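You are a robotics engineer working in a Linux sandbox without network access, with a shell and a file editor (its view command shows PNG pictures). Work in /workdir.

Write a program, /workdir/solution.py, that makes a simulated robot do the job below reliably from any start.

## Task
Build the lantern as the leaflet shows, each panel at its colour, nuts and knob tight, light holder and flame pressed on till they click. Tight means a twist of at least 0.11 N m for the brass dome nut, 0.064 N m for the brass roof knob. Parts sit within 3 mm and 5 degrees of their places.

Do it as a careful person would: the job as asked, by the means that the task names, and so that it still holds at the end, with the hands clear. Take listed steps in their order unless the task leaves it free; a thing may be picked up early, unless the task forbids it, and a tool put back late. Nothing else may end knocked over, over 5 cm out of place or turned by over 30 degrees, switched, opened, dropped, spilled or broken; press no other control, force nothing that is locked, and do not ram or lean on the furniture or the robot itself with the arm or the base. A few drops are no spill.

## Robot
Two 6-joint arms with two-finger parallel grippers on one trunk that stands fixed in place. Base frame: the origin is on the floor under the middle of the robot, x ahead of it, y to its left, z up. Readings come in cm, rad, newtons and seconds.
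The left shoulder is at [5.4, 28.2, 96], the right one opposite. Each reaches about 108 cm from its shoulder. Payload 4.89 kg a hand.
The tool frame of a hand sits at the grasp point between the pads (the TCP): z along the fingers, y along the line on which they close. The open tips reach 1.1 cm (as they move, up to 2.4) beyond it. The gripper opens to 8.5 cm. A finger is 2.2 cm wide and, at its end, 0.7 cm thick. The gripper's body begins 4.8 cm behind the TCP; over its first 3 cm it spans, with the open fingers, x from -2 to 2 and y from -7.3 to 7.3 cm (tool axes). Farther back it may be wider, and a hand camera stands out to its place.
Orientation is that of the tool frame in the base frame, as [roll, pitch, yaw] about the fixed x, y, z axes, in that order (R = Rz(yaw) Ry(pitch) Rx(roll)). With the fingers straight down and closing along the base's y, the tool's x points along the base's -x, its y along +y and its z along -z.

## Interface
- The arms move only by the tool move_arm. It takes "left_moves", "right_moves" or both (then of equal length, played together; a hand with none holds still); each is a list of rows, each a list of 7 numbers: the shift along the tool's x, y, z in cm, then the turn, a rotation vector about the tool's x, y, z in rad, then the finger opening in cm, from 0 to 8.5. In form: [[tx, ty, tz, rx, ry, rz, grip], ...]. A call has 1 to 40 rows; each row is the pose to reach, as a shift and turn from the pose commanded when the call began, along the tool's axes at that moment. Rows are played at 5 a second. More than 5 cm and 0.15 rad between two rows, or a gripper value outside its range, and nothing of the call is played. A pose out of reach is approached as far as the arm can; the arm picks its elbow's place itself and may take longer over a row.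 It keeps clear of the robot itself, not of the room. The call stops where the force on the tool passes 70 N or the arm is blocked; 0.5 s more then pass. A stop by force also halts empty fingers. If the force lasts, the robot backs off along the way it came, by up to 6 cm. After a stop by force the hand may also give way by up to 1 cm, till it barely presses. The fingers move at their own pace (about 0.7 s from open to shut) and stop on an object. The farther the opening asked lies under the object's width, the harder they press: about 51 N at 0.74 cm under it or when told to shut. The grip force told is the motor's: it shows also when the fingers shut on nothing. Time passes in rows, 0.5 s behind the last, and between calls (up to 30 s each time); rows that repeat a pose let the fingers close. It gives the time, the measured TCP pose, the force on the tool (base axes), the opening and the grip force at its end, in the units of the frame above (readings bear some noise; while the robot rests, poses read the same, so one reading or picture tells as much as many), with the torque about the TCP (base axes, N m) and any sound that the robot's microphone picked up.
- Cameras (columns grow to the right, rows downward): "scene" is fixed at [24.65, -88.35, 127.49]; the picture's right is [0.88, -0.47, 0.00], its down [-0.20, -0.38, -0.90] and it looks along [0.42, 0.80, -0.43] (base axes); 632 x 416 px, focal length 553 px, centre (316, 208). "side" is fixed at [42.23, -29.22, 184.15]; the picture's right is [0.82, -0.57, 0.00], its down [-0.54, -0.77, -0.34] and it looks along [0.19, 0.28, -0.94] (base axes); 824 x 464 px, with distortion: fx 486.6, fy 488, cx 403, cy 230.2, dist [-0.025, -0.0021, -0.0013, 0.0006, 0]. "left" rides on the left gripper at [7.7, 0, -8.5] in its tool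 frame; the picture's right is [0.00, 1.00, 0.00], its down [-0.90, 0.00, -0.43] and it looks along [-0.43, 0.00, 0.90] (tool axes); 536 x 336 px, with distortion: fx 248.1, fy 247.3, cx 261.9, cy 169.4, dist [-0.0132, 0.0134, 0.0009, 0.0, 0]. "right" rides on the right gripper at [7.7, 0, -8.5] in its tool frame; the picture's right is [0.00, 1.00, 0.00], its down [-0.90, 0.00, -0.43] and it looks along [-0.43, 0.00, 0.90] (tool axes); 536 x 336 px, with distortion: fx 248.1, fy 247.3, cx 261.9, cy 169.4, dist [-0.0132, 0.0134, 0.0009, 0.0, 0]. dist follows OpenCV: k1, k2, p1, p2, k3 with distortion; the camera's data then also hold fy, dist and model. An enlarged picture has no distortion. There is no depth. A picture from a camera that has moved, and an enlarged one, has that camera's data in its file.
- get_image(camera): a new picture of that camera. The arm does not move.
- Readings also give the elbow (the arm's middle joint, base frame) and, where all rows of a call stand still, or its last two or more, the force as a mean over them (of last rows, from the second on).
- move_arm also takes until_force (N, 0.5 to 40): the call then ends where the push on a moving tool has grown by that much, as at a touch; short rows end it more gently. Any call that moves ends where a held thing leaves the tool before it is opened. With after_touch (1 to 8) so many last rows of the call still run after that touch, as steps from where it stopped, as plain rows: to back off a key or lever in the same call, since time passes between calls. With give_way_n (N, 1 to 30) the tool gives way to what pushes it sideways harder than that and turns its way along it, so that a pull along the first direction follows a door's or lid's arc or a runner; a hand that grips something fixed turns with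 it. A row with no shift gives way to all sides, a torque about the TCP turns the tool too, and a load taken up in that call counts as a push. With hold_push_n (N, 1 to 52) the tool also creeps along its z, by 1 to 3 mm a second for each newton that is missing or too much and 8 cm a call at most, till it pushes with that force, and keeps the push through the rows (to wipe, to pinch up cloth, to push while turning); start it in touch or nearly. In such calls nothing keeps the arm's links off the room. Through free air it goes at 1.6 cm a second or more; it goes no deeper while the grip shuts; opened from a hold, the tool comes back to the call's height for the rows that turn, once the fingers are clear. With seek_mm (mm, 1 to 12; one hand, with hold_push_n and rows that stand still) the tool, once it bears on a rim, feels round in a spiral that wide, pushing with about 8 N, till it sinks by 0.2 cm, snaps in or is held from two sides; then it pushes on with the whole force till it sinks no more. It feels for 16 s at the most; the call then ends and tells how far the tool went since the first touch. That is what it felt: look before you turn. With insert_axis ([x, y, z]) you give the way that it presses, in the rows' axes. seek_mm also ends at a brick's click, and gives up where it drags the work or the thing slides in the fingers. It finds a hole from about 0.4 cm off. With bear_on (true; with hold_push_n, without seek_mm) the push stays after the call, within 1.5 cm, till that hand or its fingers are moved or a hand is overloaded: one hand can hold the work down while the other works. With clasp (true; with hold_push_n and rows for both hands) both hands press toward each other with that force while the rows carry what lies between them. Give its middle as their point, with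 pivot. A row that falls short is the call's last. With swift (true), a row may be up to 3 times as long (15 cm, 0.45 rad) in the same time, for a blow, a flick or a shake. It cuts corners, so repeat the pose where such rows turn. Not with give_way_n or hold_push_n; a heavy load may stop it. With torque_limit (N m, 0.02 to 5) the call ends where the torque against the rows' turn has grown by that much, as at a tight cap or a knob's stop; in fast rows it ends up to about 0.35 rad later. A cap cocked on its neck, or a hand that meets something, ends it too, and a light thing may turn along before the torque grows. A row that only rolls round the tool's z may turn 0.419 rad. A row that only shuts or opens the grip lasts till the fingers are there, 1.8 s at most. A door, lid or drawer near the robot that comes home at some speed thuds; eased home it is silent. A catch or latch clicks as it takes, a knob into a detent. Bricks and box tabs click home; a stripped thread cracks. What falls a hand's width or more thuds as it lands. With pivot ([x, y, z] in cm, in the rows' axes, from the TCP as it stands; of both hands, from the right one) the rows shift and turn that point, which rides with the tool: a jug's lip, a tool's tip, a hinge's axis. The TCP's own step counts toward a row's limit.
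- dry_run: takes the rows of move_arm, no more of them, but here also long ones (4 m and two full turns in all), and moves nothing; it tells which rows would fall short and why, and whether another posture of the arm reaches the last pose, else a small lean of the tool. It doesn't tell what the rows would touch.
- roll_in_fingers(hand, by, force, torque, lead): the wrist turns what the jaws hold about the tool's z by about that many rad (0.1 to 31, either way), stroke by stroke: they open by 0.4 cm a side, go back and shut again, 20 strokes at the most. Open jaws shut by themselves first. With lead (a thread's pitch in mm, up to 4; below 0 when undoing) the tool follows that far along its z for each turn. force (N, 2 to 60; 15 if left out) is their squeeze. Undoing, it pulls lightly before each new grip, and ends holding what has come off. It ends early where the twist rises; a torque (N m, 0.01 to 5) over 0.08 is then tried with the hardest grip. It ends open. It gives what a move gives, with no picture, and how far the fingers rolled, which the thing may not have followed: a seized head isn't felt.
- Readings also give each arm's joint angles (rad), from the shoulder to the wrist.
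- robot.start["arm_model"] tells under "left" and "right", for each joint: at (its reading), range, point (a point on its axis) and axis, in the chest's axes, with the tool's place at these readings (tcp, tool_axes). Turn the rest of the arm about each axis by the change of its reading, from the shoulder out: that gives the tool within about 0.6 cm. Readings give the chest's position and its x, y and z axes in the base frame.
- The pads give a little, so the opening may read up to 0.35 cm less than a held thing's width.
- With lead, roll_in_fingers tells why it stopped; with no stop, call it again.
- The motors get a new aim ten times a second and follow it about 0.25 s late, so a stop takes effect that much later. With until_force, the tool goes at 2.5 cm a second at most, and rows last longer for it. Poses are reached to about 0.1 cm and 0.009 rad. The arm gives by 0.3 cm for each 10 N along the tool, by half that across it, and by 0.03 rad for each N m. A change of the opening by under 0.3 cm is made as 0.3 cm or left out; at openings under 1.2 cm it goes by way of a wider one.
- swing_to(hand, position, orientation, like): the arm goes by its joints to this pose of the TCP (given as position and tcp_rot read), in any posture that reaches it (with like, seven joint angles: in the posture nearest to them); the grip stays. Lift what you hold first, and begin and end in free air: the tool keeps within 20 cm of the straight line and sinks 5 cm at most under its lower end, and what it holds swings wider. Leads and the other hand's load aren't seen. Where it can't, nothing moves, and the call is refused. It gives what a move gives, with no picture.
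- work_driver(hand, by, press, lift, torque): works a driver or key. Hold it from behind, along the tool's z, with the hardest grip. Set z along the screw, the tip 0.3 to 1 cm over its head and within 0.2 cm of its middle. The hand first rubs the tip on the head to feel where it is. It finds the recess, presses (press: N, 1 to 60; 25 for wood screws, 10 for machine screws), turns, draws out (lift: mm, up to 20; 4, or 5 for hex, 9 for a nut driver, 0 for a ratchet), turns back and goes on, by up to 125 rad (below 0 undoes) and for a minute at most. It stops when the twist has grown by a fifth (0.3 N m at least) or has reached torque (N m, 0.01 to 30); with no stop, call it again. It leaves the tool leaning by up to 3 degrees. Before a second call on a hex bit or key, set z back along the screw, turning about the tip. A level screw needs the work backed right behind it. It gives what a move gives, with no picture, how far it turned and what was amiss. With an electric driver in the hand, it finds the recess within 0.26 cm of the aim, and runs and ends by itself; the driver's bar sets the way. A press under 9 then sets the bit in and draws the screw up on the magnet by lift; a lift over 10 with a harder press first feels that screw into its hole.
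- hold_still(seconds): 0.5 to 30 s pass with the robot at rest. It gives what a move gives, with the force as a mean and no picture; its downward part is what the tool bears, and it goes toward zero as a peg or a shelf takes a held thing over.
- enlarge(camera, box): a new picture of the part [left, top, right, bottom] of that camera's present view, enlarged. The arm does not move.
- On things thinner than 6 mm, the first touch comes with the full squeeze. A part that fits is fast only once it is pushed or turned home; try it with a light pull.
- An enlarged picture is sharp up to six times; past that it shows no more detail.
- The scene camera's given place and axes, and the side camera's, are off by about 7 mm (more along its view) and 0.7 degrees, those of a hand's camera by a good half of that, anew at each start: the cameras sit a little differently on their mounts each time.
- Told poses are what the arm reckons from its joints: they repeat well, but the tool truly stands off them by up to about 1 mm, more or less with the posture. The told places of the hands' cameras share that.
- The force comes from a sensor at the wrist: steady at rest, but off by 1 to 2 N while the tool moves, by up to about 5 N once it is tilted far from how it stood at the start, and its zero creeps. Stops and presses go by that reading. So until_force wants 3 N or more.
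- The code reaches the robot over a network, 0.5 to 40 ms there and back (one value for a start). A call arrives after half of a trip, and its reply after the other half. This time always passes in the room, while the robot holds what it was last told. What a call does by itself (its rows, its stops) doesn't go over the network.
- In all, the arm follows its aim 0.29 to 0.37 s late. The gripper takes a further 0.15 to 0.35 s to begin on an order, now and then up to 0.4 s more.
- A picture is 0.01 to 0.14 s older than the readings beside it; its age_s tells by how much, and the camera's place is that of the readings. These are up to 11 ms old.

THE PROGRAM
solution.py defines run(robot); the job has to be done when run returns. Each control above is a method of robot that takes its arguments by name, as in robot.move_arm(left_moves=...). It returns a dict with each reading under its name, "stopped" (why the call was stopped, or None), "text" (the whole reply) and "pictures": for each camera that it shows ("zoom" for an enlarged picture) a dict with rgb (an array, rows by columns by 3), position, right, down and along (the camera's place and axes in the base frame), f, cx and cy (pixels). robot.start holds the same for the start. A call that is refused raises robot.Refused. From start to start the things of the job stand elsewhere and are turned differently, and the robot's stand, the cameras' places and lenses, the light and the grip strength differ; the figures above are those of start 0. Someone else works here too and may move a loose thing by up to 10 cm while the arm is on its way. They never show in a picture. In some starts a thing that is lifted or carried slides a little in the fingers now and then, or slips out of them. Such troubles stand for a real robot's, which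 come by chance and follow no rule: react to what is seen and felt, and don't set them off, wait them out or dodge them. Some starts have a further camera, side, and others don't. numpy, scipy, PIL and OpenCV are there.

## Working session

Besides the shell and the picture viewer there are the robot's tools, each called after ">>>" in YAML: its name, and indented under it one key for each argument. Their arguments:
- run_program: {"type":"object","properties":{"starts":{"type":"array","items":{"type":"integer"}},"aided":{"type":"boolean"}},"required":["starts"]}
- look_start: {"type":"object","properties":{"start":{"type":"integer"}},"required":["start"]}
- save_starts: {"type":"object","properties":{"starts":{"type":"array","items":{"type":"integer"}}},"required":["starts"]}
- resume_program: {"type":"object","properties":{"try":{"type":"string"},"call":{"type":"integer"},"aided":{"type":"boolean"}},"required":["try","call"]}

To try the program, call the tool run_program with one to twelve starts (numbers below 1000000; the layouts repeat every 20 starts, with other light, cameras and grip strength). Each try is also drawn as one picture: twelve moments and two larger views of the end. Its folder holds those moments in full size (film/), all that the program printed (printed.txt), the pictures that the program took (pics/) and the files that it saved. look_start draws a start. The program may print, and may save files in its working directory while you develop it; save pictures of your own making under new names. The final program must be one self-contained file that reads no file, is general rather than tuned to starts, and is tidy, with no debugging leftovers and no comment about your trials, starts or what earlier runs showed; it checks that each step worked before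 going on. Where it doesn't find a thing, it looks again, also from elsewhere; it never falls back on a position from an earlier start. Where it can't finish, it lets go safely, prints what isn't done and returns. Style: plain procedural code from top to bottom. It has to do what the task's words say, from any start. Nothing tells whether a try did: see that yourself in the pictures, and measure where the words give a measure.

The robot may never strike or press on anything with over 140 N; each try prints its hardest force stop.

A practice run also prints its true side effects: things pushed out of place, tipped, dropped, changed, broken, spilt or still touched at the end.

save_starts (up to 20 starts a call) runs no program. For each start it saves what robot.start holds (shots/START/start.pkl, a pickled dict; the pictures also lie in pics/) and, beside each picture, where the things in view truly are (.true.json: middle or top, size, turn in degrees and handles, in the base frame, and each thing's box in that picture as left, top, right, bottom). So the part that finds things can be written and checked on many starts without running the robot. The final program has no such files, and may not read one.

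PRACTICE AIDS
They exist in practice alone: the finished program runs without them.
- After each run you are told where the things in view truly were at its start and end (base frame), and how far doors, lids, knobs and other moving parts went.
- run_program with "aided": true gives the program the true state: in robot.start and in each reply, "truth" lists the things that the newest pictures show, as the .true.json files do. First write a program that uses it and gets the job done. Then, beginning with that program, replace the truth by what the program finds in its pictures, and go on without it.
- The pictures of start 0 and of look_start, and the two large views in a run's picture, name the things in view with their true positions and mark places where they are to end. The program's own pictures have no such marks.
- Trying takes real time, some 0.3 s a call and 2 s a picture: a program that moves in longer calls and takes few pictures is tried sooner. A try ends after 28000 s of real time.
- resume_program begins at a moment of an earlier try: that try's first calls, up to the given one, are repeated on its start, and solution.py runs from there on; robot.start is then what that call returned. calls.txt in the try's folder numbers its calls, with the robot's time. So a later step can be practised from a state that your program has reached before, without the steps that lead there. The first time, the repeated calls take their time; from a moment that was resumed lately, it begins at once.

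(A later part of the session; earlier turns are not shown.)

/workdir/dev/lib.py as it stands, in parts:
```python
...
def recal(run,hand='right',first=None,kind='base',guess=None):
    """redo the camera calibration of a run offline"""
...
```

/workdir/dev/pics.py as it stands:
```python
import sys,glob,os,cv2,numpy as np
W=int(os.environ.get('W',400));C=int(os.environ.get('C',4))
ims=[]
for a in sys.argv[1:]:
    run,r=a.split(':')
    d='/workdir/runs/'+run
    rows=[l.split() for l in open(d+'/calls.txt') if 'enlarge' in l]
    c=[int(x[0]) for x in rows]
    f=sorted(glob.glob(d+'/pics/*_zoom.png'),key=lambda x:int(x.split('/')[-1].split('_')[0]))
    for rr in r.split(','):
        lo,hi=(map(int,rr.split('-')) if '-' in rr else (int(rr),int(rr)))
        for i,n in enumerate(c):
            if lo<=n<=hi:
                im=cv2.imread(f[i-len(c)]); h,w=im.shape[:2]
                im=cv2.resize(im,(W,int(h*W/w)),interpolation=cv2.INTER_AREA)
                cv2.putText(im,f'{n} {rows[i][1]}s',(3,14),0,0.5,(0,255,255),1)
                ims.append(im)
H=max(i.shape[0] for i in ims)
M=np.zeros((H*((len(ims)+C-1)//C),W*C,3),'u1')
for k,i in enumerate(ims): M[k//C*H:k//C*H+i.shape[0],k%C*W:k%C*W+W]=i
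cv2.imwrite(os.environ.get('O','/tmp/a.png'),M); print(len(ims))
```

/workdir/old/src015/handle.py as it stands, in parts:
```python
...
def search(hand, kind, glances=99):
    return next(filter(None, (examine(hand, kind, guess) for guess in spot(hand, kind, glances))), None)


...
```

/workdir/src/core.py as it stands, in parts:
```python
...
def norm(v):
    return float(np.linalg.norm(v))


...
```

View /tmp/a.png

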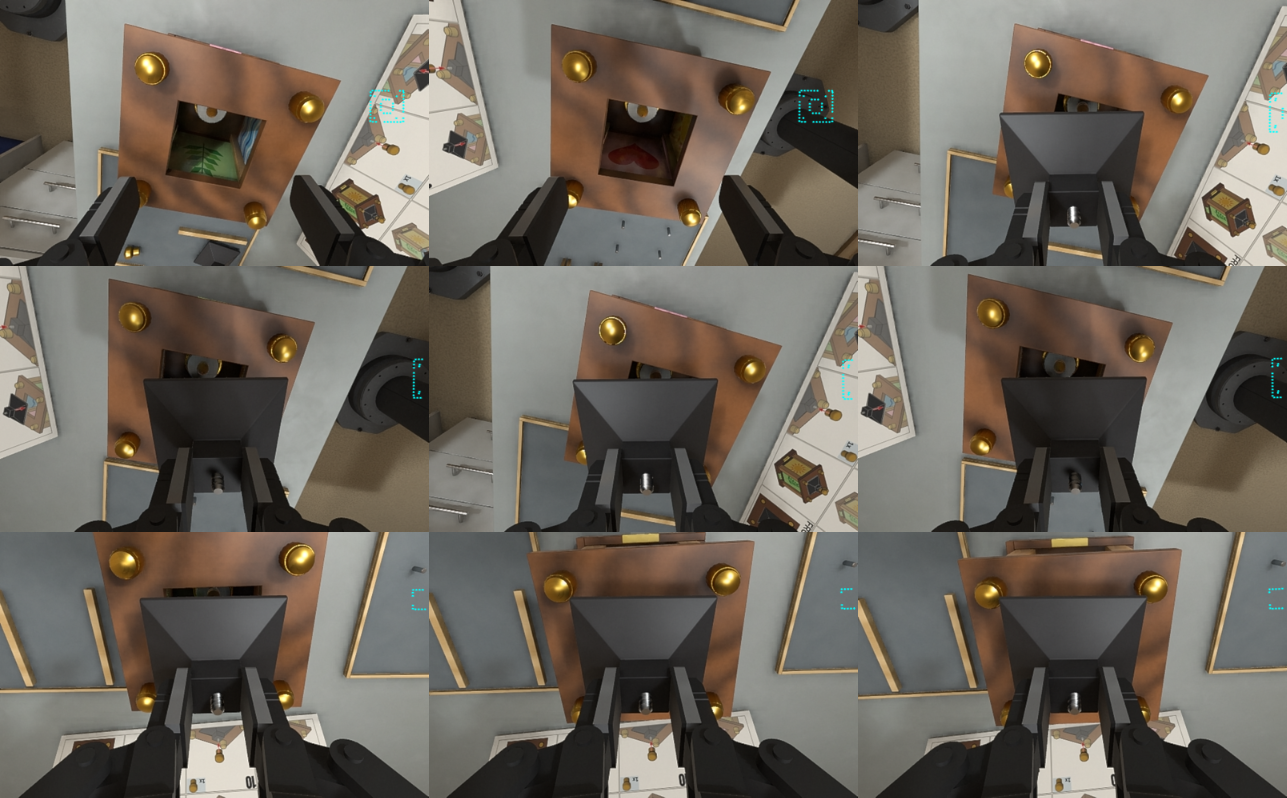

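```bash
cd /workdir
cat pecks.py; ls runs/025_start60 runs/029_start80 runs/023_start50| head -30; cat dev/wrap.py; cat dev/m3.py; cat runs/031_start98/printed.txt runs/031_start105/printed.txt
```

```text
import sys,re,glob
for d in sorted(glob.glob('runs/%s*'%sys.argv[1])):
    L=open(d+'/log.txt').read().split('\n'); out=[]; cur=None
    for i,l in enumerate(L):
        m=re.search(r' (put_\w+)\s*(\w*)$',l)
        if m and '!!' not in l: cur=m[2] if m[1]=='put_panel' else m[1][4:]
        if re.search(r'\d enter$',l):
            n=0;h=''
            for x in L[i+1:]:
                if ' move ' in x and 'until_force' in x:
                    h=x.split()[3]; 
                    if 'TOUCH' in x: n+=1
                    else: break
                elif ' move ' not in x: break
            out.append('%s%s%d'%(cur[:3],h.upper(),n))
    print(d[5:],' '.join(out))
runs/023_start50:
calls.txt
ck_blue.pkl
ck_green.pkl
ck_holder.pkl
ck_near.pkl
ck_pink.pkl
ck_post0.pkl
ck_post1.pkl
ck_post2.pkl
ck_post3.pkl
ck_prep.pkl
ck_square.pkl
ck_yellow.pkl
f001_base.jpg
f002_post.jpg
f003_base.jpg
f004_holder.jpg
f005_holder.jpg
f006_holder.jpg
f007_holder.jpg
f013_hold.jpg
f014_base.jpg
f020_hold.jpg
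f026_hold.jpg
f027_holder.jpg
f028_rod.jpg
f029_post.jpg
f030_post.jpg
f031_post.jpg


# ==== dev instrumentation
import pickle, traceback, time, re, base64, zlib
import sys
LAST=[]; LOG=[]; CALLS=[0]; KEEP=[]
np.set_printoptions(suppress=True,linewidth=220,precision=2)
def L(*a): LOG.append('%4d %6.1f '%(CALLS[0],S.get('now',{}).get('time',0))+' '.join(str(x) for x in a))
class TimeUp(BaseException): pass
CAP=[4200,1e9]
class StepUp(BaseException): pass
class Spy:
    def __init__(s,r): s.r=r; s.start=r.start; s.Refused=r.Refused; s.truth={}
    def __getattr__(s,n):
        f=getattr(s.r,n)
        def g(**k):
            if S['now']['time']>CAP[0]: raise TimeUp()
            if S['now']['time']>CAP[1]: CAP[1]=1e9; raise StepUp('step time')
            CALLS[0]+=1; rep=f(**k)
            if 'truth' in rep: s.last=rep['truth']
            if n not in('enlarge',):
                opt={a:b for a,b in k.items() if not a.endswith('_moves')}
                h='left' if 'left_moves' in k or k.get('hand')=='left' else 'right'
                if 'time' in rep: S['now']=rep
                extra=[l for l in rep['text'].split('\n') if not re.match(r'(left|right)(_| joints allow)|time|chest|camera|picture|stops so far',l) and l.strip()]
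                if opt or extra or rep.get('stopped'):
                    L('  ',n[:4],h[0],opt,np.array(rep.get(h+'_position',0)),'F',np.array(rep.get(h+'_force',0)).round(1),'w',rep.get(h+'_gripper_width'),'|',re.sub(r' \(\w+ hand\): the force on the tool changed.*?tool got',' TOUCH',' '.join(extra))[:400])
            return rep
        return g
def _overlay(view,model,T):
    im=np.ascontiguousarray(view['rgb'].clip(0,255).astype('u1'))
    hands=[apply(inv(T),c) for c in view.get('fingers',[])]
    for name,pieces,covers in model:
        P,N=outline(view,pieces,covers+hands,T,7)
        for u in to_pixels(view,apply(T,P)): cv2.circle(im,(int(round(u[0]*16)),int(round(u[1]*16))),12,(0,255,255),-1,cv2.LINE_AA,4)
    return im
_fit=fit; NF=[0]
def fit(model,place,spread,views,*a,**k):
    x,share=_fit(model,place,spread,views,*a,**k); NF[0]+=1
    kind=next((n for n,m in MODELS.items() if m[0][1] is model[0][1]),'x')
    LAST[:]=['#%d %s n%d sh %.2f'%(NF[0],kind,len(views),share)]
    if sys._getframe(1).f_code.co_name=='refit': return x,share
    if sys._getframe(1).f_code.co_name not in('measure',): L('  fit',LAST[0],np.round(x,2).tolist())
    cv2.imwrite('f%03d_%s.jpg'%(NF[0],kind),np.hstack([_overlay(v,model,place(x,v))[:330] for v in views[-3:]])[:,:,::-1])
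    return x,share
def _pose(T): return '%s yaw %.1f tilt %.1f'%(T[:3,3],np.degrees(bearing(T[:3,0])),np.degrees(np.arccos(np.clip(T[2,2],-1,1))))
def _near(kind,T):
    l=[t for t in getattr(S['robot'],'last',[]) if isinstance(t,dict) and {'light':'tea light'}.get(kind,kind) in t['name']] if 'last' in S['robot'].__dict__ else []
    if not l: return ''
    m=middle(kind,T); t=min(l,key=lambda t:norm(vec(*t['centre'])-m))
    return 'TRUE %s z%s y%s t%s'%(t['centre'][:2],t['foot_top_z'][0],t['yaw'],t.get('tilt',''))
_measure=measure
def measure(kind,*a,**k):
    share,T=_measure(kind,*a,**k); L('  meas',LAST[0],_pose(T),_near(kind,T)); return share,T
_agree=agreement
def agreement(*a):
    r=_agree(*a); LOG[-1]+=' ag %.2f'%r; return r
_detect=detect
def detect(view,kind,*a,**k):
    r=_detect(view,kind,*a,**k)
    if r and sys._getframe(2).f_code.co_name!='survey': L('  detect',kind,'z%.1f'%a[1][2],' '.join('%.2f(%.0f,%.0f)%s'%(s,*middle(kind,T)[:2],'t%d'%np.degrees(np.arccos(np.clip(T[2,2],-1,1))) if T[2,2]<.99 else '') for s,T in r[:5]))
    return r
def _traced(n):
    f=globals()[n]
    def g(*a,**k):
        L(n,*[x for x in a if isinstance(x,(str,int))])
        try: r=f(*a,**k)
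        except Trouble as e: L('!!',n,e); raise
        if isinstance(r,np.ndarray) and r.shape==(4,4): L('  ->',n,_pose(r))
        elif isinstance(r,(bool,np.bool_,float)): L('  ->',n,round(float(r),2))
        return r
    globals()[n]=g
for _n in list(globals()):
    if _n.startswith('put_') or _n in('calibrate','take','set_down','square_posts','press','free_place','find_lantern','hand_over','draw_near','hover','enter','seat','screw_on','locate','is_there','seems_unmoved','back_off','get_bearings','straddle','bring','nudge','drag'): _traced(_n)
_check=check_hold
def check_hold(hand,*a):
    kind,H=S['held',hand]; n=NF[0]; keep={}
    global look
    l0=look
    def l1(*a,**k): keep['v']=l0(*a,**k); return keep['v']
    look=l1
    try: return _check(hand,*a)
    except Trouble as e: L('!! check_hold',e); raise
    finally:
        look=l0
        if S['held',hand] and 'v' in keep:
            N=S['held',hand][1]; v=keep['v']; T=inv(eye(v))@v['tool']@N
            sh=_fit(MODELS[kind],lambda x,view:T,[1e-4],[v],(.05,))[1]
            L('  hold #%d'%NF[0],hand[0],kind,'fits',NF[0]-n,'sh %.2f'%sh,'d',apply(N@inv(H),(0,0,1.2))-(0,0,1.2),'rot',rotvec((N@inv(H))[:3,:3]))
            cv2.imwrite('f%03d_hold.jpg'%NF[0],_overlay(v,MODELS[kind],T)[:,:,::-1])
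_choose=choose_grip
def choose_grip(kind,*a):
    r=_choose(kind,*a)
    if r is None: L('  grip none'); return r
    G=r[2]; L('  grip',r[0],G[:3,3],'z',G[:3,2],'x',G[:3,0],'w',r[3],r[4]); return r
_meeting=meeting
def meeting(*a):
    r=_meeting(*a); G=r[0]@r[1]; L('  meeting',G[:3,3],'takes',G[:3,2],'gives',(r[0]@inv(S['held',a[0]][1]))[:3,2],'tips',apply(r[1],(0,0,2.36)),'views',len(r[2])); return r
_examine=examine
def examine(kind,*a):
    r=_examine(kind,*a); L('  examined',kind,'q %.2f'%r[0],_pose(r[1])); return r
_strip=by_strip
def by_strip(c,T,views):
    r=_strip(c,T,views); L('  strip',sys._getframe(1).f_code.co_name,'kept' if r is T else 'FLIPPED','up %.2f'%r[2,2]); return r
_play=play; RES=[]
def play(hand,poses,**o):
    a=S['aim',hand]; r=_play(hand,poses,**o); n=tcp(hand)
    RES.append('%4d %s n%-2d move %s err mm %s rot mrad %s F %s w %.2f %.0fN %s'%(CALLS[0],hand[0],len(poses),poses[-1][:3,3]-a[:3,3],10*(n[:3,3]-poses[-1][:3,3]),(1000*rotvec(n[:3,:3]@poses[-1][:3,:3].T)).round(),force(hand).round(1),opening(hand),S['now'][hand+'_gripper_force'],o or ''))
    return r
import random
INJECT={'p':{},'due':{},'rnd':random.Random(0),'n':{}}
_close=close_on
def close_on(hand,kind,*a):
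    _close(hand,kind,*a); r=INJECT['rnd']; k='panel' if kind in SIDES else kind
    INJECT['due'][hand]=None
    if r.random()<INJECT['p'].get(k,0) and S['attempt']==0:
        INJECT['due'][hand]=r.uniform(.8,3.) if r.random()<.3 else r.uniform(3,75); L('  will drop',kind,'after %.0f'%INJECT['due'][hand])
_move=Spy.__getattr__
def _getattr(s,n):
    g=_move(s,n)
    if n!='move_arm': return g
    def m(**k):
        h='left' if 'left_moves' in k else 'right'; rows=k[h+'_moves']; due=INJECT['due'].get(h)
        if due is None or not S['held',h] or rows[-1][6]>opening(h)+.2: return g(**k)
        way=np.cumsum(np.linalg.norm(np.diff(np.r_[np.zeros((1,3)),np.array(rows)[:,:3]],axis=0),axis=1))
        if way[-1]<due or S['width',h]>7 or sys._getframe(2).f_code.co_name=='x':
            INJECT['due'][h]=max(.1,due-way[-1]); return g(**k)
        i=int(np.argmax(way>=due)); INJECT['due'][h]=None
        rep=g(**{**k,h+'_moves':rows[:i+1]})
        if rep['stopped']: return rep
        g(**{h+'_moves':[[0.]*6+[float(min(8.5,opening(h)+1.0))]]*5}); rep=dict(g(**{h+'_moves':[[0.]*6+[rows[-1][6]]]*3}))
        L('  !! INJECTED drop of',S['held',h][0],'at',np.array(rep[h+'_position'])); rep['stopped']='(%s hand): the held thing left the tool'%h; return rep
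    return m
Spy.__getattr__=_getattr
def checkpoint(name):
    L('CHECKPOINT',name)
    pickle.dump({k:v for k,v in S.items() if k not in('robot','now')}|{'calls':CALLS[0]},open('ck_%s.pkl'%name,'wb'))
def restore(robot,blob):
    S.clear(); S.update(pickle.loads(zlib.decompress(base64.b64decode(blob)))); CALLS[0]=S.pop('calls'); S['robot']=robot; S['now']=robot.start
def run(robot):
    t0=time.time()
    try: main(Spy(robot))
    except TimeUp: L('!! TIME UP'); print('TIME UP')
    except Exception as e:
        L(traceback.format_exc()); print('FAILED',traceback.format_exc()[-200:])
    print('calls',CALLS[0],'cpu %.0f'%time.process_time(),'real %.0f'%(time.time()-t0))
    open('res.txt','w').write('\n'.join(RES)+'\n')
    open('log.txt','w').write('\n'.join(LOG)+'\n')

NAMES='prep holder near light flame post0 post1 post2 post3 blue yellow pink green square frame nut0 nut1 nut2 nut3 roof knob'.split()
def job(first,last='knob',skip=(),most=900):
    for name,(_,step,*a) in list(zip(NAMES,JOB))[NAMES.index(first):NAMES.index(last)+1]:
        if name in skip: continue
        CAP[1]=S['now']['time']+most
        try: persist(globals()[step.__name__],*a)
        except (Trouble,StepUp) as e:
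            print('GAVE UP',name,e); L('GAVE UP',name,e); CAP[1]=S['now']['time']+300
            if name in('prep','post0','post1','post2','post3','frame'): break
            if name=='holder': skip=(*skip,'near','light','flame')
            if name=='light': skip=(*skip,'flame')
            if name=='roof': skip=(*skip,'knob')
            try: persist(stand_clear)
            except (Trouble,StepUp): break
        checkpoint(name)
    CAP[1]=1e9
    persist(stand_clear)
def main(robot):
    begin(robot)
    INJECT['rnd'].seed(int(np.asarray(robot.start['pictures']['scene']['rgb'],float).sum()))
    INJECT['p']={'panel':.4,'frame':.6,'nut':.45,'roof':.6,'knob':.7}; CAP[0]=5200
    job('prep','knob',skip=('light','flame'),most=650)
Trying again at 881 s, as the yellow slipped out of the fingers.
Trying again at 985 s, as the yellow slipped out of the fingers.
Trying again at 1070 s, as the fingers did not close on the yellow.
Trying again at 1154 s, as the fingers did not close on the yellow.
Trying again at 1223 s, as the yellow lies where no hand can take it.
Trying again at 1319 s, as the fingers did not close on the yellow.
Trying again at 1410 s, as the fingers did not close on the yellow.
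Trying again at 1512 s, as the yellow lies where no hand can take it.
Trying again at 1601 s, as the yellow slipped out of the fingers.
Trying again at 1685 s, as the fingers did not close on the yellow.
Trying again at 1769 s, as the yellow slipped out of the fingers.
Trying again at 1863 s, as the fingers did not close on the yellow.
Trying again at 1936 s, as the yellow lies where no hand can take it.
Trying again at 2074 s, as the yellow slipped out of the fingers.
Trying again at 2337 s, as the fingers did not close on the yellow.
Stopped: the fingers did not close on the yellow. Not done: yellow panel, pink panel, green panel, squaring the posts, top frame, nut, nut, nut, nut, roof, knob.
The lantern is built.
```

View /workdir/runs/031_start98/film.png

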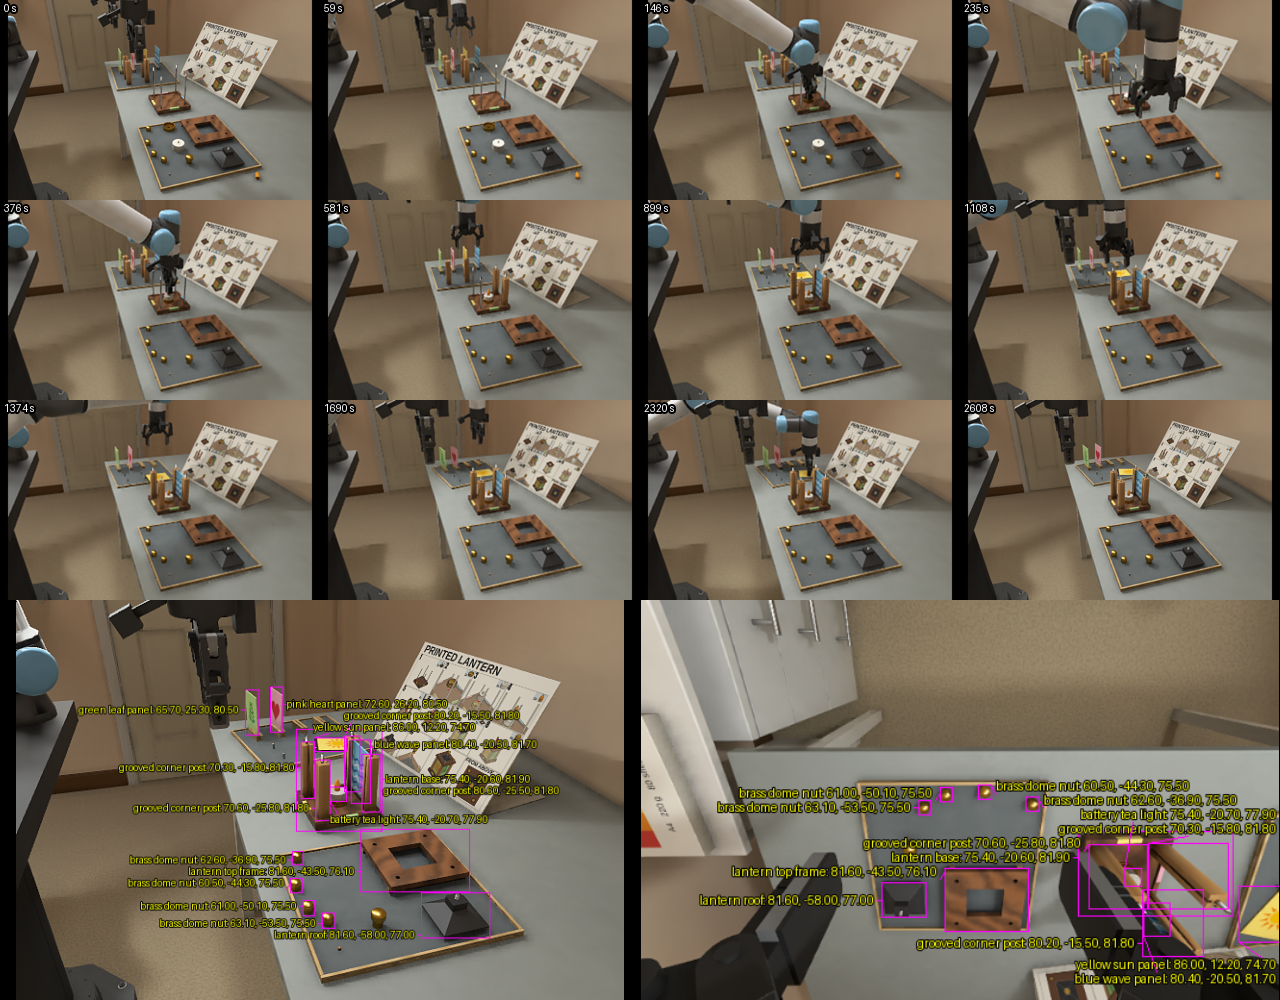

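View /workdir/runs/031_start105/film.png

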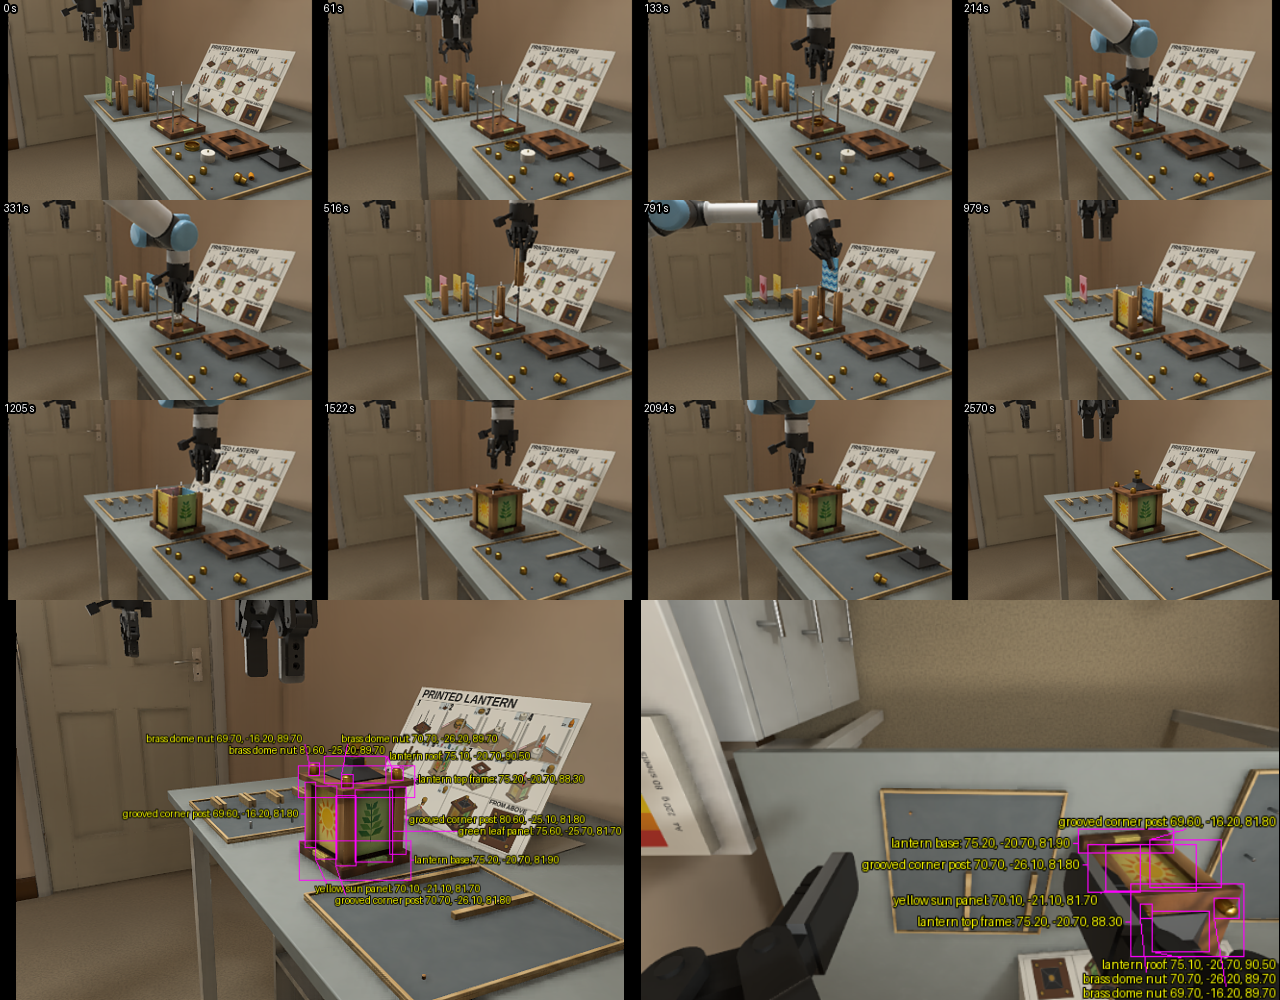

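```bash
cd /workdir && python3 pecks.py 025 | cut -c1-230; python3 - <<'EOF'
rows=[l.split() for l in open('/workdir/runs/031_start98/calls.txt')]
e=[(int(r[0]),float(r[1])) for r in rows if r[3]=='enlarge' and float(r[1])>860]
print(','.join(str(a[0]) for a,b in zip(e,e[1:]) if b[0]-a[0]>9))
EOF
```

```text
025_start60 holR0 ligR0 flaR0 posR0 posR0 posR0 posR0 bluL0 yelL0 pinL0 greR5 fraR0 rooR0
025_start61 holR0 ligR0 flaR0 posR0 posR0 posR0 posR0 bluR0 yelL0 pinL0 greR0 fraR0 rooR0
025_start62 holR0 ligR0 flaR0 posR0 posR0 posR0 posR0 bluL0 yelL3 pinR0 greR0 fraR5 rooR11
025_start63 holR0 ligR1 flaR0 posR0 posR0 posR0 posR0 bluR0 yelR0 pinR0 greR7 fraR0 rooR0
025_start64 holR0 ligR0 flaR0 posR0 posR0 posR0 posR0 bluL0 yelL0 pinR0 greR0 fraR0 rooR0
025_start65 holR0 ligR0 flaR0 posR0 posR0 posR0 posR0 bluL12 bluL0 yelL0 pinR0 fraR0 rooR0
025_start66 holR0 ligR0 posR0 posR0 posR0 posR0 bluL0 yelL1 pinL0 greR0 fraR0 rooR25 rooR25 rooR25 rooR1
025_start67 holR0 ligR0 flaR2 posR0 posR0 posR0 posR0 bluR0 yelL0 pinL3 greR6 fraR0 rooR0
025_start68 holR0 ligR0 posR0 posR0 posR0 posR0 bluL0 yelL1 pinL3 greL0 fraR0 rooR0
025_start69 holR0 ligR1 flaR0 posR0 posR0 posR0 posR0 bluL4 yelL9 pinL0 greL0 fraR0 rooR0
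025_start70 holR0 ligR0 flaR0 posR0 posR0 posR0 posR2 bluL0 yelL1 pinL1 greL3 fraR0 rooR1
025_start71 holR0 ligR0 flaR0 posR0 posR0 posR0 posR0 bluL5 yelL22 pinL11 greL0 fraR0 rooR25 rooR7
501,546,591,636,676,719,769,821,864,910,953,999,1043,1102,1203
```

```bash
cd /workdir && for s in 71 66; do python3 - $s <<'EOF'
import sys,re
L=open(f'/workdir/runs/025_start{sys.argv[1]}/log.txt').read().split('\n')
i=[k for k,l in enumerate(L) if 'put_roof' in l][0]
n=0
for l in L[i:]:
    if 'put_knob' in l: break
    if re.search('hold|meas #\d+ (frame|top)|-> hover|enter$',l): print(l[:150]); n=0
    elif 'until_force' in l and n<4 :
        n+=1; print(re.sub(r"\{.*?\}",'',l)[:100])
EOF
done; W=256 C=5 python3 dev/pics.py 031_start98:501,546,591,636,676,719,769,821,864,910,953,999,1043,1102,1203
```

```text
1381 2746.9   meas #404 frame n2 sh 0.63 [72.1  -8.76 87.85] yaw -1.0 tilt 0.4 
1392 2764.0    move r  [ 74.89 -41.23  80.04] F [-1.2 -0.2 -0.4] w 3.81 | 
1394 2767.9    move r  [ 74.89 -41.22  83.02] F [-1.7  0.  -1.4] w 2.42 | 
1395 2767.9   hold #415 r roof fits 6 sh 0.30 d [-0.    0.   -0.01] rot [ 0. -0.  0.]
1399 2775.9   meas #416 top n1 sh 0.73 [71.91 -8.79 87.81] yaw -0.8 tilt 0.1 
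1400 2775.9   hold #422 r roof fits 6 sh 0.51 d [-0.    0.    0.16] rot [ 0.  0. -0.]
1402 2777.1   hold #428 r roof fits 6 sh 0.51 d [-0.    0.   -0.01] rot [0. 0. 0.]
1404 2780.6    move r  [72.08 -8.79 94.61] F [-1.1 -0.3 -1.1] w 2.42 | 
1404 2780.6   -> hover [72.11 -8.77 94.61] yaw 179.2 tilt 179.9
1404 2780.6 enter
1409 2787.1    move r  [72.03 -8.78 94.01] F [-2.1  0.  -0.7] w 2.42 | stopped in row 7 TOUCH
1416 2795.7    move r  [72.05 -8.79 94.06] F [-2.8  0.  -0.5] w 2.42 | stopped in row 8 TOUCH
1425 2806.1    move r  [72.03 -8.8  94.04] F [-1.3 -0.1 -0.9] w 2.42 | stopped in row 7 TOUCH
1427 2809.3    move r  [72.16 -8.7  94.2 ] F [-1.3 -0.5  0.3] w 2.42 | stopped in row 6 TOUCH
1531 2939.2   meas #429 frame n2 sh 0.72 [72.07 -8.75 87.78] yaw -0.8 tilt 0.0 
1532 2939.2   hold #435 r roof fits 6 sh 0.41 d [ 0.  0. -0.] rot [ 0.   -0.   -0.01]
1534 2943.0   meas #436 top n1 sh 0.74 [71.93 -8.81 87.83] yaw -0.7 tilt 0.2 
1535 2943.0   hold #442 r roof fits 6 sh 0.58 d [-0.    0.    0.16] rot [ 0. -0. -0.]
1537 2944.2   hold #448 r roof fits 6 sh 0.57 d [ 0.  0. -0.] rot [ 0. -0.  0.]
1539 2947.8    move r  [72.05 -8.74 94.81] F [-1.3 -0.6 -1.1] w 2.42 | 
1539 2947.8   -> hover [72.09 -8.75 94.7 ] yaw 178.6 tilt 179.8
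1539 2947.8 enter
1545 2955.5    move r  [72.02 -8.73 94.08] F [-2.2 -0.1 -1.2] w 2.42 | stopped in row 8 TOUCH
1552 2964.3    move r  [71.98 -8.75 93.96] F [-1.5  0.1 -0.9] w 2.42 | stopped in row 8 TOUCH
1555 2968.8    move r  [72.19 -8.77 94.22] F [-2.  -0.5  0. ] w 2.42 | stopped in row 7 TOUCH
1559 2973.9    move r  [72.09 -8.66 94.41] F [-1.1 -0.1 -1.3] w 2.42 | stopped in row 6 TOUCH
1370 3028.0   meas #456 frame n2 sh 0.55 [ 78.97 -12.75  87.83] yaw -1.3 tilt 0.1 
1383 3049.4    move r  [ 88.05 -45.17  80.47] F [ 1.1 -1.7 -2.2] w 3.8 | 
1385 3053.4    move r  [ 88.06 -45.16  83.48] F [ 0.7 -2.3 -3.8] w 2.41 | 
1386 3053.4   hold #467 r roof fits 6 sh 0.39 d [-0.    0.   -0.01] rot [ 0. -0. -0.]
1390 3061.5   meas #468 top n1 sh 0.87 [ 79.03 -12.76  87.81] yaw -0.9 tilt 0.2 
1391 3061.5   hold #483 r roof fits 15 sh 0.33 d [ 0. -0.  0.] rot [-0. -0.  0.]
1393 3062.8   hold #498 r roof fits 15 sh 0.63 d [-0.04  0.    0.44] rot [ 0.    0.19 -0.01]
1395 3066.8    move r  [ 78.63 -12.76  95.  ] F [ 0.8 -2.1 -3.7] w 2.41 | 
1395 3066.8   -> hover [ 78.62 -12.74  94.96] yaw 178.2 tilt 169.3
1395 3066.8 enter
1397 3070.2    move r  [ 78.62 -12.75  94.57] F [ 0.9 -2.1 -2.8] w 2.41 | stopped in row 7 TOUCH
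1399 3073.5    move r  [ 78.64 -12.76  94.57] F [ 0.7 -1.9 -2.7] w 2.41 | stopped in row 6 TOUCH
1404 3080.0    move r  [ 78.69 -12.73  94.59] F [ 1.2 -1.9 -2.8] w 2.41 | stopped in row 6 TOUCH
1406 3083.1    move r  [ 78.57 -12.69  94.57] F [ 0.4 -2.6 -3.6] w 2.41 | stopped in row 6 TOUCH
1519 3231.6   meas #499 frame n2 sh 0.66 [ 79.   -12.79  87.79] yaw -1.0 tilt 0.1 
1520 3231.6   hold #505 r roof fits 6 sh 0.39 d [-0. -0.  0.] rot [-0.  0. -0.]
1523 3236.8   meas #506 top n1 sh 0.82 [ 79.09 -12.76  87.82] yaw -0.9 tilt 0.2 
1524 3236.8   hold #512 r roof fits 6 sh 0.28 d [0.   0.   0.01] rot [0. 0. 0.]
1526 3238.1   hold #518 r roof fits 6 sh 0.38 d [0.   0.   0.01] rot [0. 0. 0.]
1528 3241.7    move r  [ 78.55 -12.74  94.99] F [ 0.6 -1.8 -3.8] w 2.41 | 
1528 3241.7   -> hover [ 78.64 -12.78  94.93] yaw 178.9 tilt 169.1
1528 3241.7 enter
1532 3247.3    move r  [ 78.59 -12.77  94.51] F [ 0.6 -1.5 -2.3] w 2.41 | stopped in row 7 TOUCH
1536 3252.9    move r  [ 78.66 -12.8   94.53] F [ 0.9 -1.5 -3. ] w 2.41 | stopped in row 7 TOUCH
1542 3260.5    move r  [ 78.63 -12.73  94.52] F [ 0.6 -2.  -2.6] w 2.41 | stopped in row 6 TOUCH
1544 3263.9    move r  [ 78.53 -12.78  94.53] F [ 0.  -2.2 -3.1] w 2.41 | stopped in row 7 TOUCH
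1647 3400.1   meas #519 frame n2 sh 0.67 [ 78.98 -12.8   87.77] yaw -1.0 tilt 0.0 
1648 3400.1   hold #525 r roof fits 6 sh 0.30 d [ 0. -0. -0.] rot [-0. -0. -0.]
1651 3405.3   meas #526 top n1 sh 0.78 [ 79.05 -12.74  87.82] yaw -0.9 tilt 0.1 
1652 3405.3   hold #532 r roof fits 6 sh 0.19 d [0. 0. 0.] rot [0. 0. 0.]
1654 3406.5   hold #538 r roof fits 6 sh 0.24 d [ 0.   -0.    0.01] rot [-0.  0.  0.]
1656 3410.2    move r  [ 78.66 -12.7   94.94] F [ 0.5 -2.2 -3.8] w 2.41 | 
1656 3410.2   -> hover [ 78.62 -12.8   94.92] yaw 178.9 tilt 169.2
1656 3410.2 enter
1659 3414.7    move r  [ 78.61 -12.8   94.5 ] F [ 0.  -1.8 -3.1] w 2.41 | stopped in row 7 TOUCH
1664 3421.2    move r  [ 78.67 -12.83  94.51] F [ 0.1 -1.9 -2.9] w 2.41 | stopped in row 6 TOUCH
1668 3426.8    move r  [ 78.57 -12.76  94.51] F [-0.1 -1.3 -2.3] w 2.41 | stopped in row 7 TOUCH
1671 3431.1    move r  [ 78.6  -12.86  94.5 ] F [-0.1 -1.6 -2.7] w 2.41 | stopped in row 6 TOUCH
1790 3587.3   meas #539 frame n2 sh 0.67 [ 78.98 -12.79  87.78] yaw -1.0 tilt 0.1 
1791 3587.3   hold #554 r roof fits 15 sh 0.28 d [ 0. -0. -0.] rot [-0. -0. -0.]
1798 3598.3   hold #560 r roof fits 6 sh 0.40 d [ 0. -0.  0.] rot [-0. -0. -0.]
1800 3599.5   hold #566 r roof fits 6 sh 0.33 d [ 0. -0.  0.] rot [-0. -0. -0.]
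1802 3604.2    move r  [ 66.8  -60.43  79.97] F [-0.3 -1.2 -2.2] w 2.41 | stopped in row 15 TOUCH
1815 3623.7    move r  [ 67.61 -60.36  79.36] F [-0.3 -1.4 -2.4] w 3.72 | 
1817 3627.7    move r  [ 67.65 -60.41  82.36] F [ 0.5 -1.6 -3.1] w 2.41 | 
1818 3627.7   hold #572 r roof fits 1 sh 0.60 d [ 0. -0.  0.] rot [-0.   -0.01  0.  ]
1822 3636.6   meas #573 top n1 sh 0.87 [ 79.03 -12.78  87.81] yaw -0.9 tilt 0.2 
1823 3636.6   hold #574 r roof fits 1 sh 0.43 d [-0.   -0.   -0.01] rot [-0.  0. -0.]
1825 3637.8   hold #575 r roof fits 1 sh 0.44 d [-0.   -0.   -0.01] rot [-0.  0.  0.]
1827 3641.4    move r  [ 79.1  -12.58  94.37] F [ 0.1 -1.7 -2.6] w 2.41 | 
1827 3641.4   -> hover [ 78.96 -12.79  94.44] yaw 179.3 tilt 179.9
1827 3641.4 enter
1836 3653.1    move r  [ 78.99 -12.81  93.45] F [-0.8 -1.3 -1.8] w 2.41 | stopped in row 8 TOUCH
1838 3655.7    move r  [ 79.01 -12.8   93.46] F [-0.2 -1.5 -1.9] w 2.41 | stopped in row 5 TOUCH
15<stdin>:7: SyntaxWarning: invalid escape sequence '\d'
<stdin>:7: SyntaxWarning: invalid escape sequence '\d'
```

View /tmp/a.png

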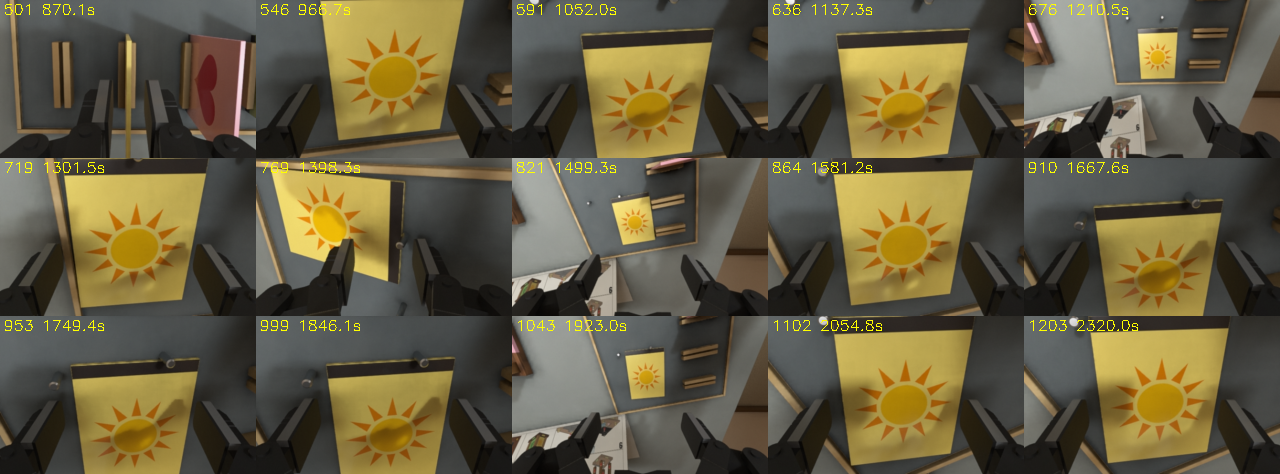

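```bash
cd /workdir && cat > /tmp/p2.py <<'EOF'
import sys,re,glob,collections
import numpy as np
D=collections.defaultdict(list)
for d in sorted(glob.glob('runs/02[3589]*')):
    try: L=open(d+'/log.txt').read().split('\n')
    except: continue
    cur=None
    for i,l in enumerate(L):
        m=re.search(r' (put_\w+)\s*(\w*)$',l)
        if m and '!!' not in l: cur=m[1][4:]
        if re.search(r'\d enter$',l):
            g=[float(x) for x in re.search(r'\[(.*?)\]',L[i-1])[1].split()]
            out=[]
            for x in L[i+1:]:
                if ' move ' in x and 'until_force' in x:
                    p=[float(v) for v in re.search(r'\} \[(.*?)\]',x)[1].split()]
                    if 'TOUCH' in x: out.append(g[2]-p[2])
                    else: break
                elif ' move ' not in x: break
            D[cur].append((d[5:],out))
for k,v in D.items():
    a=np.concatenate([o for _,o in v]); print(k,len(v),'pecks',len(a),np.histogram(a,np.r_[-9,np.arange(.2,1.01,.1),9])[0])
    for d,o in v:
        if len(o)>6 and k in('roof','frame') or len(o)>10: print('    ',d,' '.join('%d'%round(100*x) for x in o))
EOF
python3 /tmp/p2.py; grep -n "force on the tool" smoke.py | head -3; grep -h -m2 "the force on the tool changed" runs/01[0-2]*/log.txt runs/00*/printed.txt | head -3
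```

```text
holder 35 pecks 0 [0 0 0 0 0 0 0 0 0 0]
post 144 pecks 12 [0 0 3 5 2 0 1 0 1 0]
panel 100 pecks 233 [33 77 51 58  6  0  5  0  3  0]
     023_start49 23 25 23 24 25 25 27 0 31 26 25
     023_start52 40 40 43 41 40 42 40 44 41 43 45 39 43 40 41 45 40 42 46 41 45 43 39 46 36
     023_start57 27 27 27 27 30 30 30 28 30 30 33 30 30 37 29 31 29 30 35 28 29 29 29 36 28
     025_start65 17 18 19 16 21 19 16 16 15 17 19 13
     025_start71 23 23 24 20 20 24 21 26 22 21 25 23 21 23 27 24 21 22 25 24 25 23
     025_start71 38 37 30 35 36 35 36 31 36 35 37
     029_start73 46 42 46 46 41 46 42 42 44 42 44 43 42 42 42 41 43 40 42 45 40 44 43 43 42
frame 26 pecks 85 [ 0  0  4 74  7  0  0  0  0  0]
     023_start50 51 49 49 53 41 43 46 45 48 48 45 48 46 47 46 45 45 46 45 46 44 47 47 46 47
     023_start50 48 45 43 51 45 41 39 42 46 41 44 46 46 43 42 43 45 45 43 47 44 45 44 45 46
     023_start50 42 40 53 48 41 47 45 41 49 41 41 45 45 43 45 45 44 43 44 47 44 44 44 44 45
roof 25 pecks 127 [18 12 34 46 10  2  2  1  2  0]
     025_start62 42 44 33 50 32 41 54 33 47 33 32
     025_start66 39 39 37 39 39 40 40 40 27 40 38 42 41 30 42 41 20 40 36 44 40 18 33 42 34
     025_start66 42 40 41 40 41 41 17 38 43 28 29 41 40 31 26 34 40 40 17 24 38 44 15 16 28
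     025_start66 42 41 41 42 40 41 42 43 39 42 43 32 41 44 42 44 32 41 45 43 44 34 37 38 15
     025_start71 60 55 57 41 54 17 21 18 41 51 15 25 49 25 18 7 31 54 5 5 41 39 15 7 16
     025_start71 62 74 48 29 54 34 83
light 12 pecks 2 [0 0 0 0 0 0 1 1 0 0]
flame 10 pecks 2 [0 0 0 0 0 0 2 0 0 0]
```

```bash
cd /workdir && cat > /tmp/e2.py <<'EOF'
import sys,re,glob
import numpy as np
for d in sorted(glob.glob('runs/02[6789]*')):
    try: L=open(d+'/log.txt').read().split('\n')
    except: continue
    for i,l in enumerate(L):
        if re.search(r'\d straddle',l) and '!!' not in l:
            pre=[x for x in L[max(0,i-4):i] if 'until_force' in x]
            m=[x for x in L[i+1:i+4] if 'hold_push_n' in x]
            if not m or not pre: continue
            def P(x): return np.array([float(v) for v in re.search(r'\} \[(.*?)\]',x)[1].split()])
            def F(x): return np.array([float(v) for v in re.search(r'F \[(.*?)\]',x)[1].split()])
            def W(x): return re.search(r' w (\S+)',x)[1]
            z=P(m[-1])[2]
            if z<75.35: continue
            res=next((x[12:70] for x in L[i+1:i+9] if '!!' in x),'ok')
            push=re.search(r"hold_push_n': (?:np.float64\()?([\d.]+)",m[0])[1][:4]
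            print(d[5:],l.split()[3][0],'z%.2f'%z,'push',push,' '.join('lat %.0f fz %.0f w %s'%(np.linalg.norm((F(x)-F(pre[-1]))[:2]),(F(x)-F(pre[-1]))[2],W(x)) for x in m),res.replace('!! take the ','')[:30])
EOF
python3 /tmp/e2.py
```

```text
029_start72 l z75.83 push 28.5 lat 2 fz 28 w 8.68 lat 2 fz 1 w 8.6 lat 2 fz 5 w 8.64 !! check_hold the yellow slipp
029_start72 l z75.94 push 12.8 lat 4 fz 13 w 8.64 lat 1 fz 6 w 8.64 ok
029_start73 l z75.68 push 28.4 lat 8 fz 25 w 8.6 lat 4 fz 6 w 8.6 ok
029_start74 l z75.77 push 12.2 lat 3 fz 12 w 8.57 lat 2 fz 6 w 8.57 fingers did not close on the b
029_start74 l z75.52 push 18.3 lat 1 fz 17 w 8.68 lat 2 fz 6 w 8.6 !! check_hold the blue slipped
029_start74 l z75.67 push 28.3 lat 3 fz 29 w 8.68 lat 1 fz 6 w 8.64 !! check_hold the blue slipped
029_start74 l z75.71 push 18.2 lat 2 fz 19 w 8.64 lat 1 fz 6 w 8.68 fingers did not close on the b
029_start75 l z75.71 push 26.8 lat 3 fz 28 w 8.8 lat 1 fz 2 w 8.6 lat 3 fz 6 w 8.6 !! check_hold the yellow slipp
029_start75 l z75.57 push 29.1 lat 4 fz 31 w 8.8 lat 2 fz 8 w 8.72 fingers did not close on the y
029_start76 l z75.67 push 19.4 lat 6 fz 18 w 8.68 lat 3 fz 6 w 8.64 !! check_hold the blue slipped
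029_start78 l z75.75 push 28.0 lat 5 fz 27 w 8.79 lat 0 fz 3 w 8.64 lat 1 fz 5 w 8.61 !! check_hold the yellow slipp
029_start78 l z75.68 push 28.0 lat 1 fz 28 w 8.67 lat 2 fz 6 w 8.64 fingers did not close on the y
029_start78 l z75.67 push 12.1 lat 3 fz 13 w 8.64 lat 1 fz 6 w 8.64 ok
029_start79 l z75.98 push 28.2 lat 3 fz 29 w 8.67 lat 2 fz 0 w 8.61 lat 1 fz 5 w 8.64 !! check_hold the pink slipped
029_start80 l z75.57 push 28.4 lat 9 fz 29 w 8.7 lat 4 fz 8 w 8.6 ok
029_start82 l z75.39 push 17.2 lat 3 fz 17 w 8.57 lat 3 fz 5 w 8.57 fingers did not close on the b
029_start82 l z75.68 push 17.8 lat 4 fz 19 w 8.69 lat 3 fz 6 w 8.6 ok
029_start82 l z75.83 push 11.6 lat 0 fz 11 w 8.64 lat 1 fz 6 w 8.64 ok
029_start82 l z75.42 push 18.8 lat 9 fz 18 w 8.57 lat 6 fz 6 w 8.57 fingers did not close on the y
029_start82 l z75.35 push 17.9 lat 5 fz 18 w 8.57 lat 2 fz 6 w 8.57 fingers did not close on the y
029_start83 l z75.41 push 18.7 lat 5 fz 20 w 8.63 lat 5 fz 7 w 8.63 !! check_hold the blue slipped
029_start83 l z75.94 push 20.1 lat 7 fz 20 w 8.67 lat 4 fz 8 w 8.63 !! check_hold the blue slipped
029_start83 l z75.80 push 19.7 lat 9 fz 22 w 8.63 ok
029_start83 l z75.71 push 11.7 lat 3 fz 12 w 8.63 lat 2 fz 5 w 8.63 ok
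```

```bash
cd /workdir && sed -i 's/if z<75.35: continue/if z>=75.35: continue/' /tmp/e2.py && python3 /tmp/e2.py | cut -c1-130; ls runs | grep -E "^02[4678]" | cut -c1-3 | uniq -c; cat runs/02[67]*/printed.txt | grep -v "^calls" | cut -c1-170 | head -70
```

```text
029_start72 l z75.13 push 18.6 lat 7 fz 16 w 8.64 lat 3 fz 5 w 8.64 ok
029_start73 l z75.23 push 19.0 lat 6 fz 16 w 8.64 lat 5 fz 6 w 8.64 ok
029_start75 l z75.17 push 17.1 lat 4 fz 16 w 8.64 lat 1 fz 5 w 8.64 !! hand_over the blue slipped 
029_start75 l z75.23 push 16.7 lat 4 fz 19 w 8.64 lat 1 fz 5 w 8.64 !! hand_over the blue slipped 
029_start79 l z75.12 push 17.9 lat 5 fz 18 w 8.55 lat 1 fz 6 w 8.55 fingers did not close on the b
029_start79 l z75.12 push 17.6 lat 4 fz 17 w 8.64 lat 1 fz 6 w 8.64 !! hand_over the blue slipped 
029_start79 l z75.10 push 17.6 lat 2 fz 15 w 8.64 lat 1 fz 6 w 8.64 !! hand_over the blue slipped 
029_start80 l z75.24 push 17.5 lat 5 fz 18 w 8.64 lat 3 fz 7 w 8.64 ok
029_start80 l z75.27 push 17.2 lat 6 fz 18 w 8.64 lat 1 fz 6 w 8.64 ok
029_start80 l z75.34 push 18.3 lat 10 fz 18 w 8.6 lat 4 fz 6 w 8.57 fingers did not close on the y
029_start80 l z75.25 push 18.0 lat 8 fz 17 w 8.64 lat 4 fz 5 w 8.64 !! TIME UP
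029_start82 l z75.26 push 17.9 lat 10 fz 19 w 8.64 lat 3 fz 5 w 8.64 ok
029_start82 l z75.22 push 17.7 lat 5 fz 17 w 8.64 lat 2 fz 5 w 8.64 ok
029_start82 l z75.19 push 18.1 lat 5 fz 18 w 8.64 lat 2 fz 5 w 8.64 ok
029_start82 l z75.31 push 17.8 lat 9 fz 18 w 8.57 !! TIME UP
029_start83 l z75.21 push 17.6 lat 7 fz 18 w 8.63 lat 4 fz 5 w 8.63 ok
     10 024
     12 027
TIME UP
TIME UP
TIME UP
TIME UP
TIME UP
TIME UP
TIME UP
TIME UP
TIME UP
TIME UP
TIME UP
TIME UP
```

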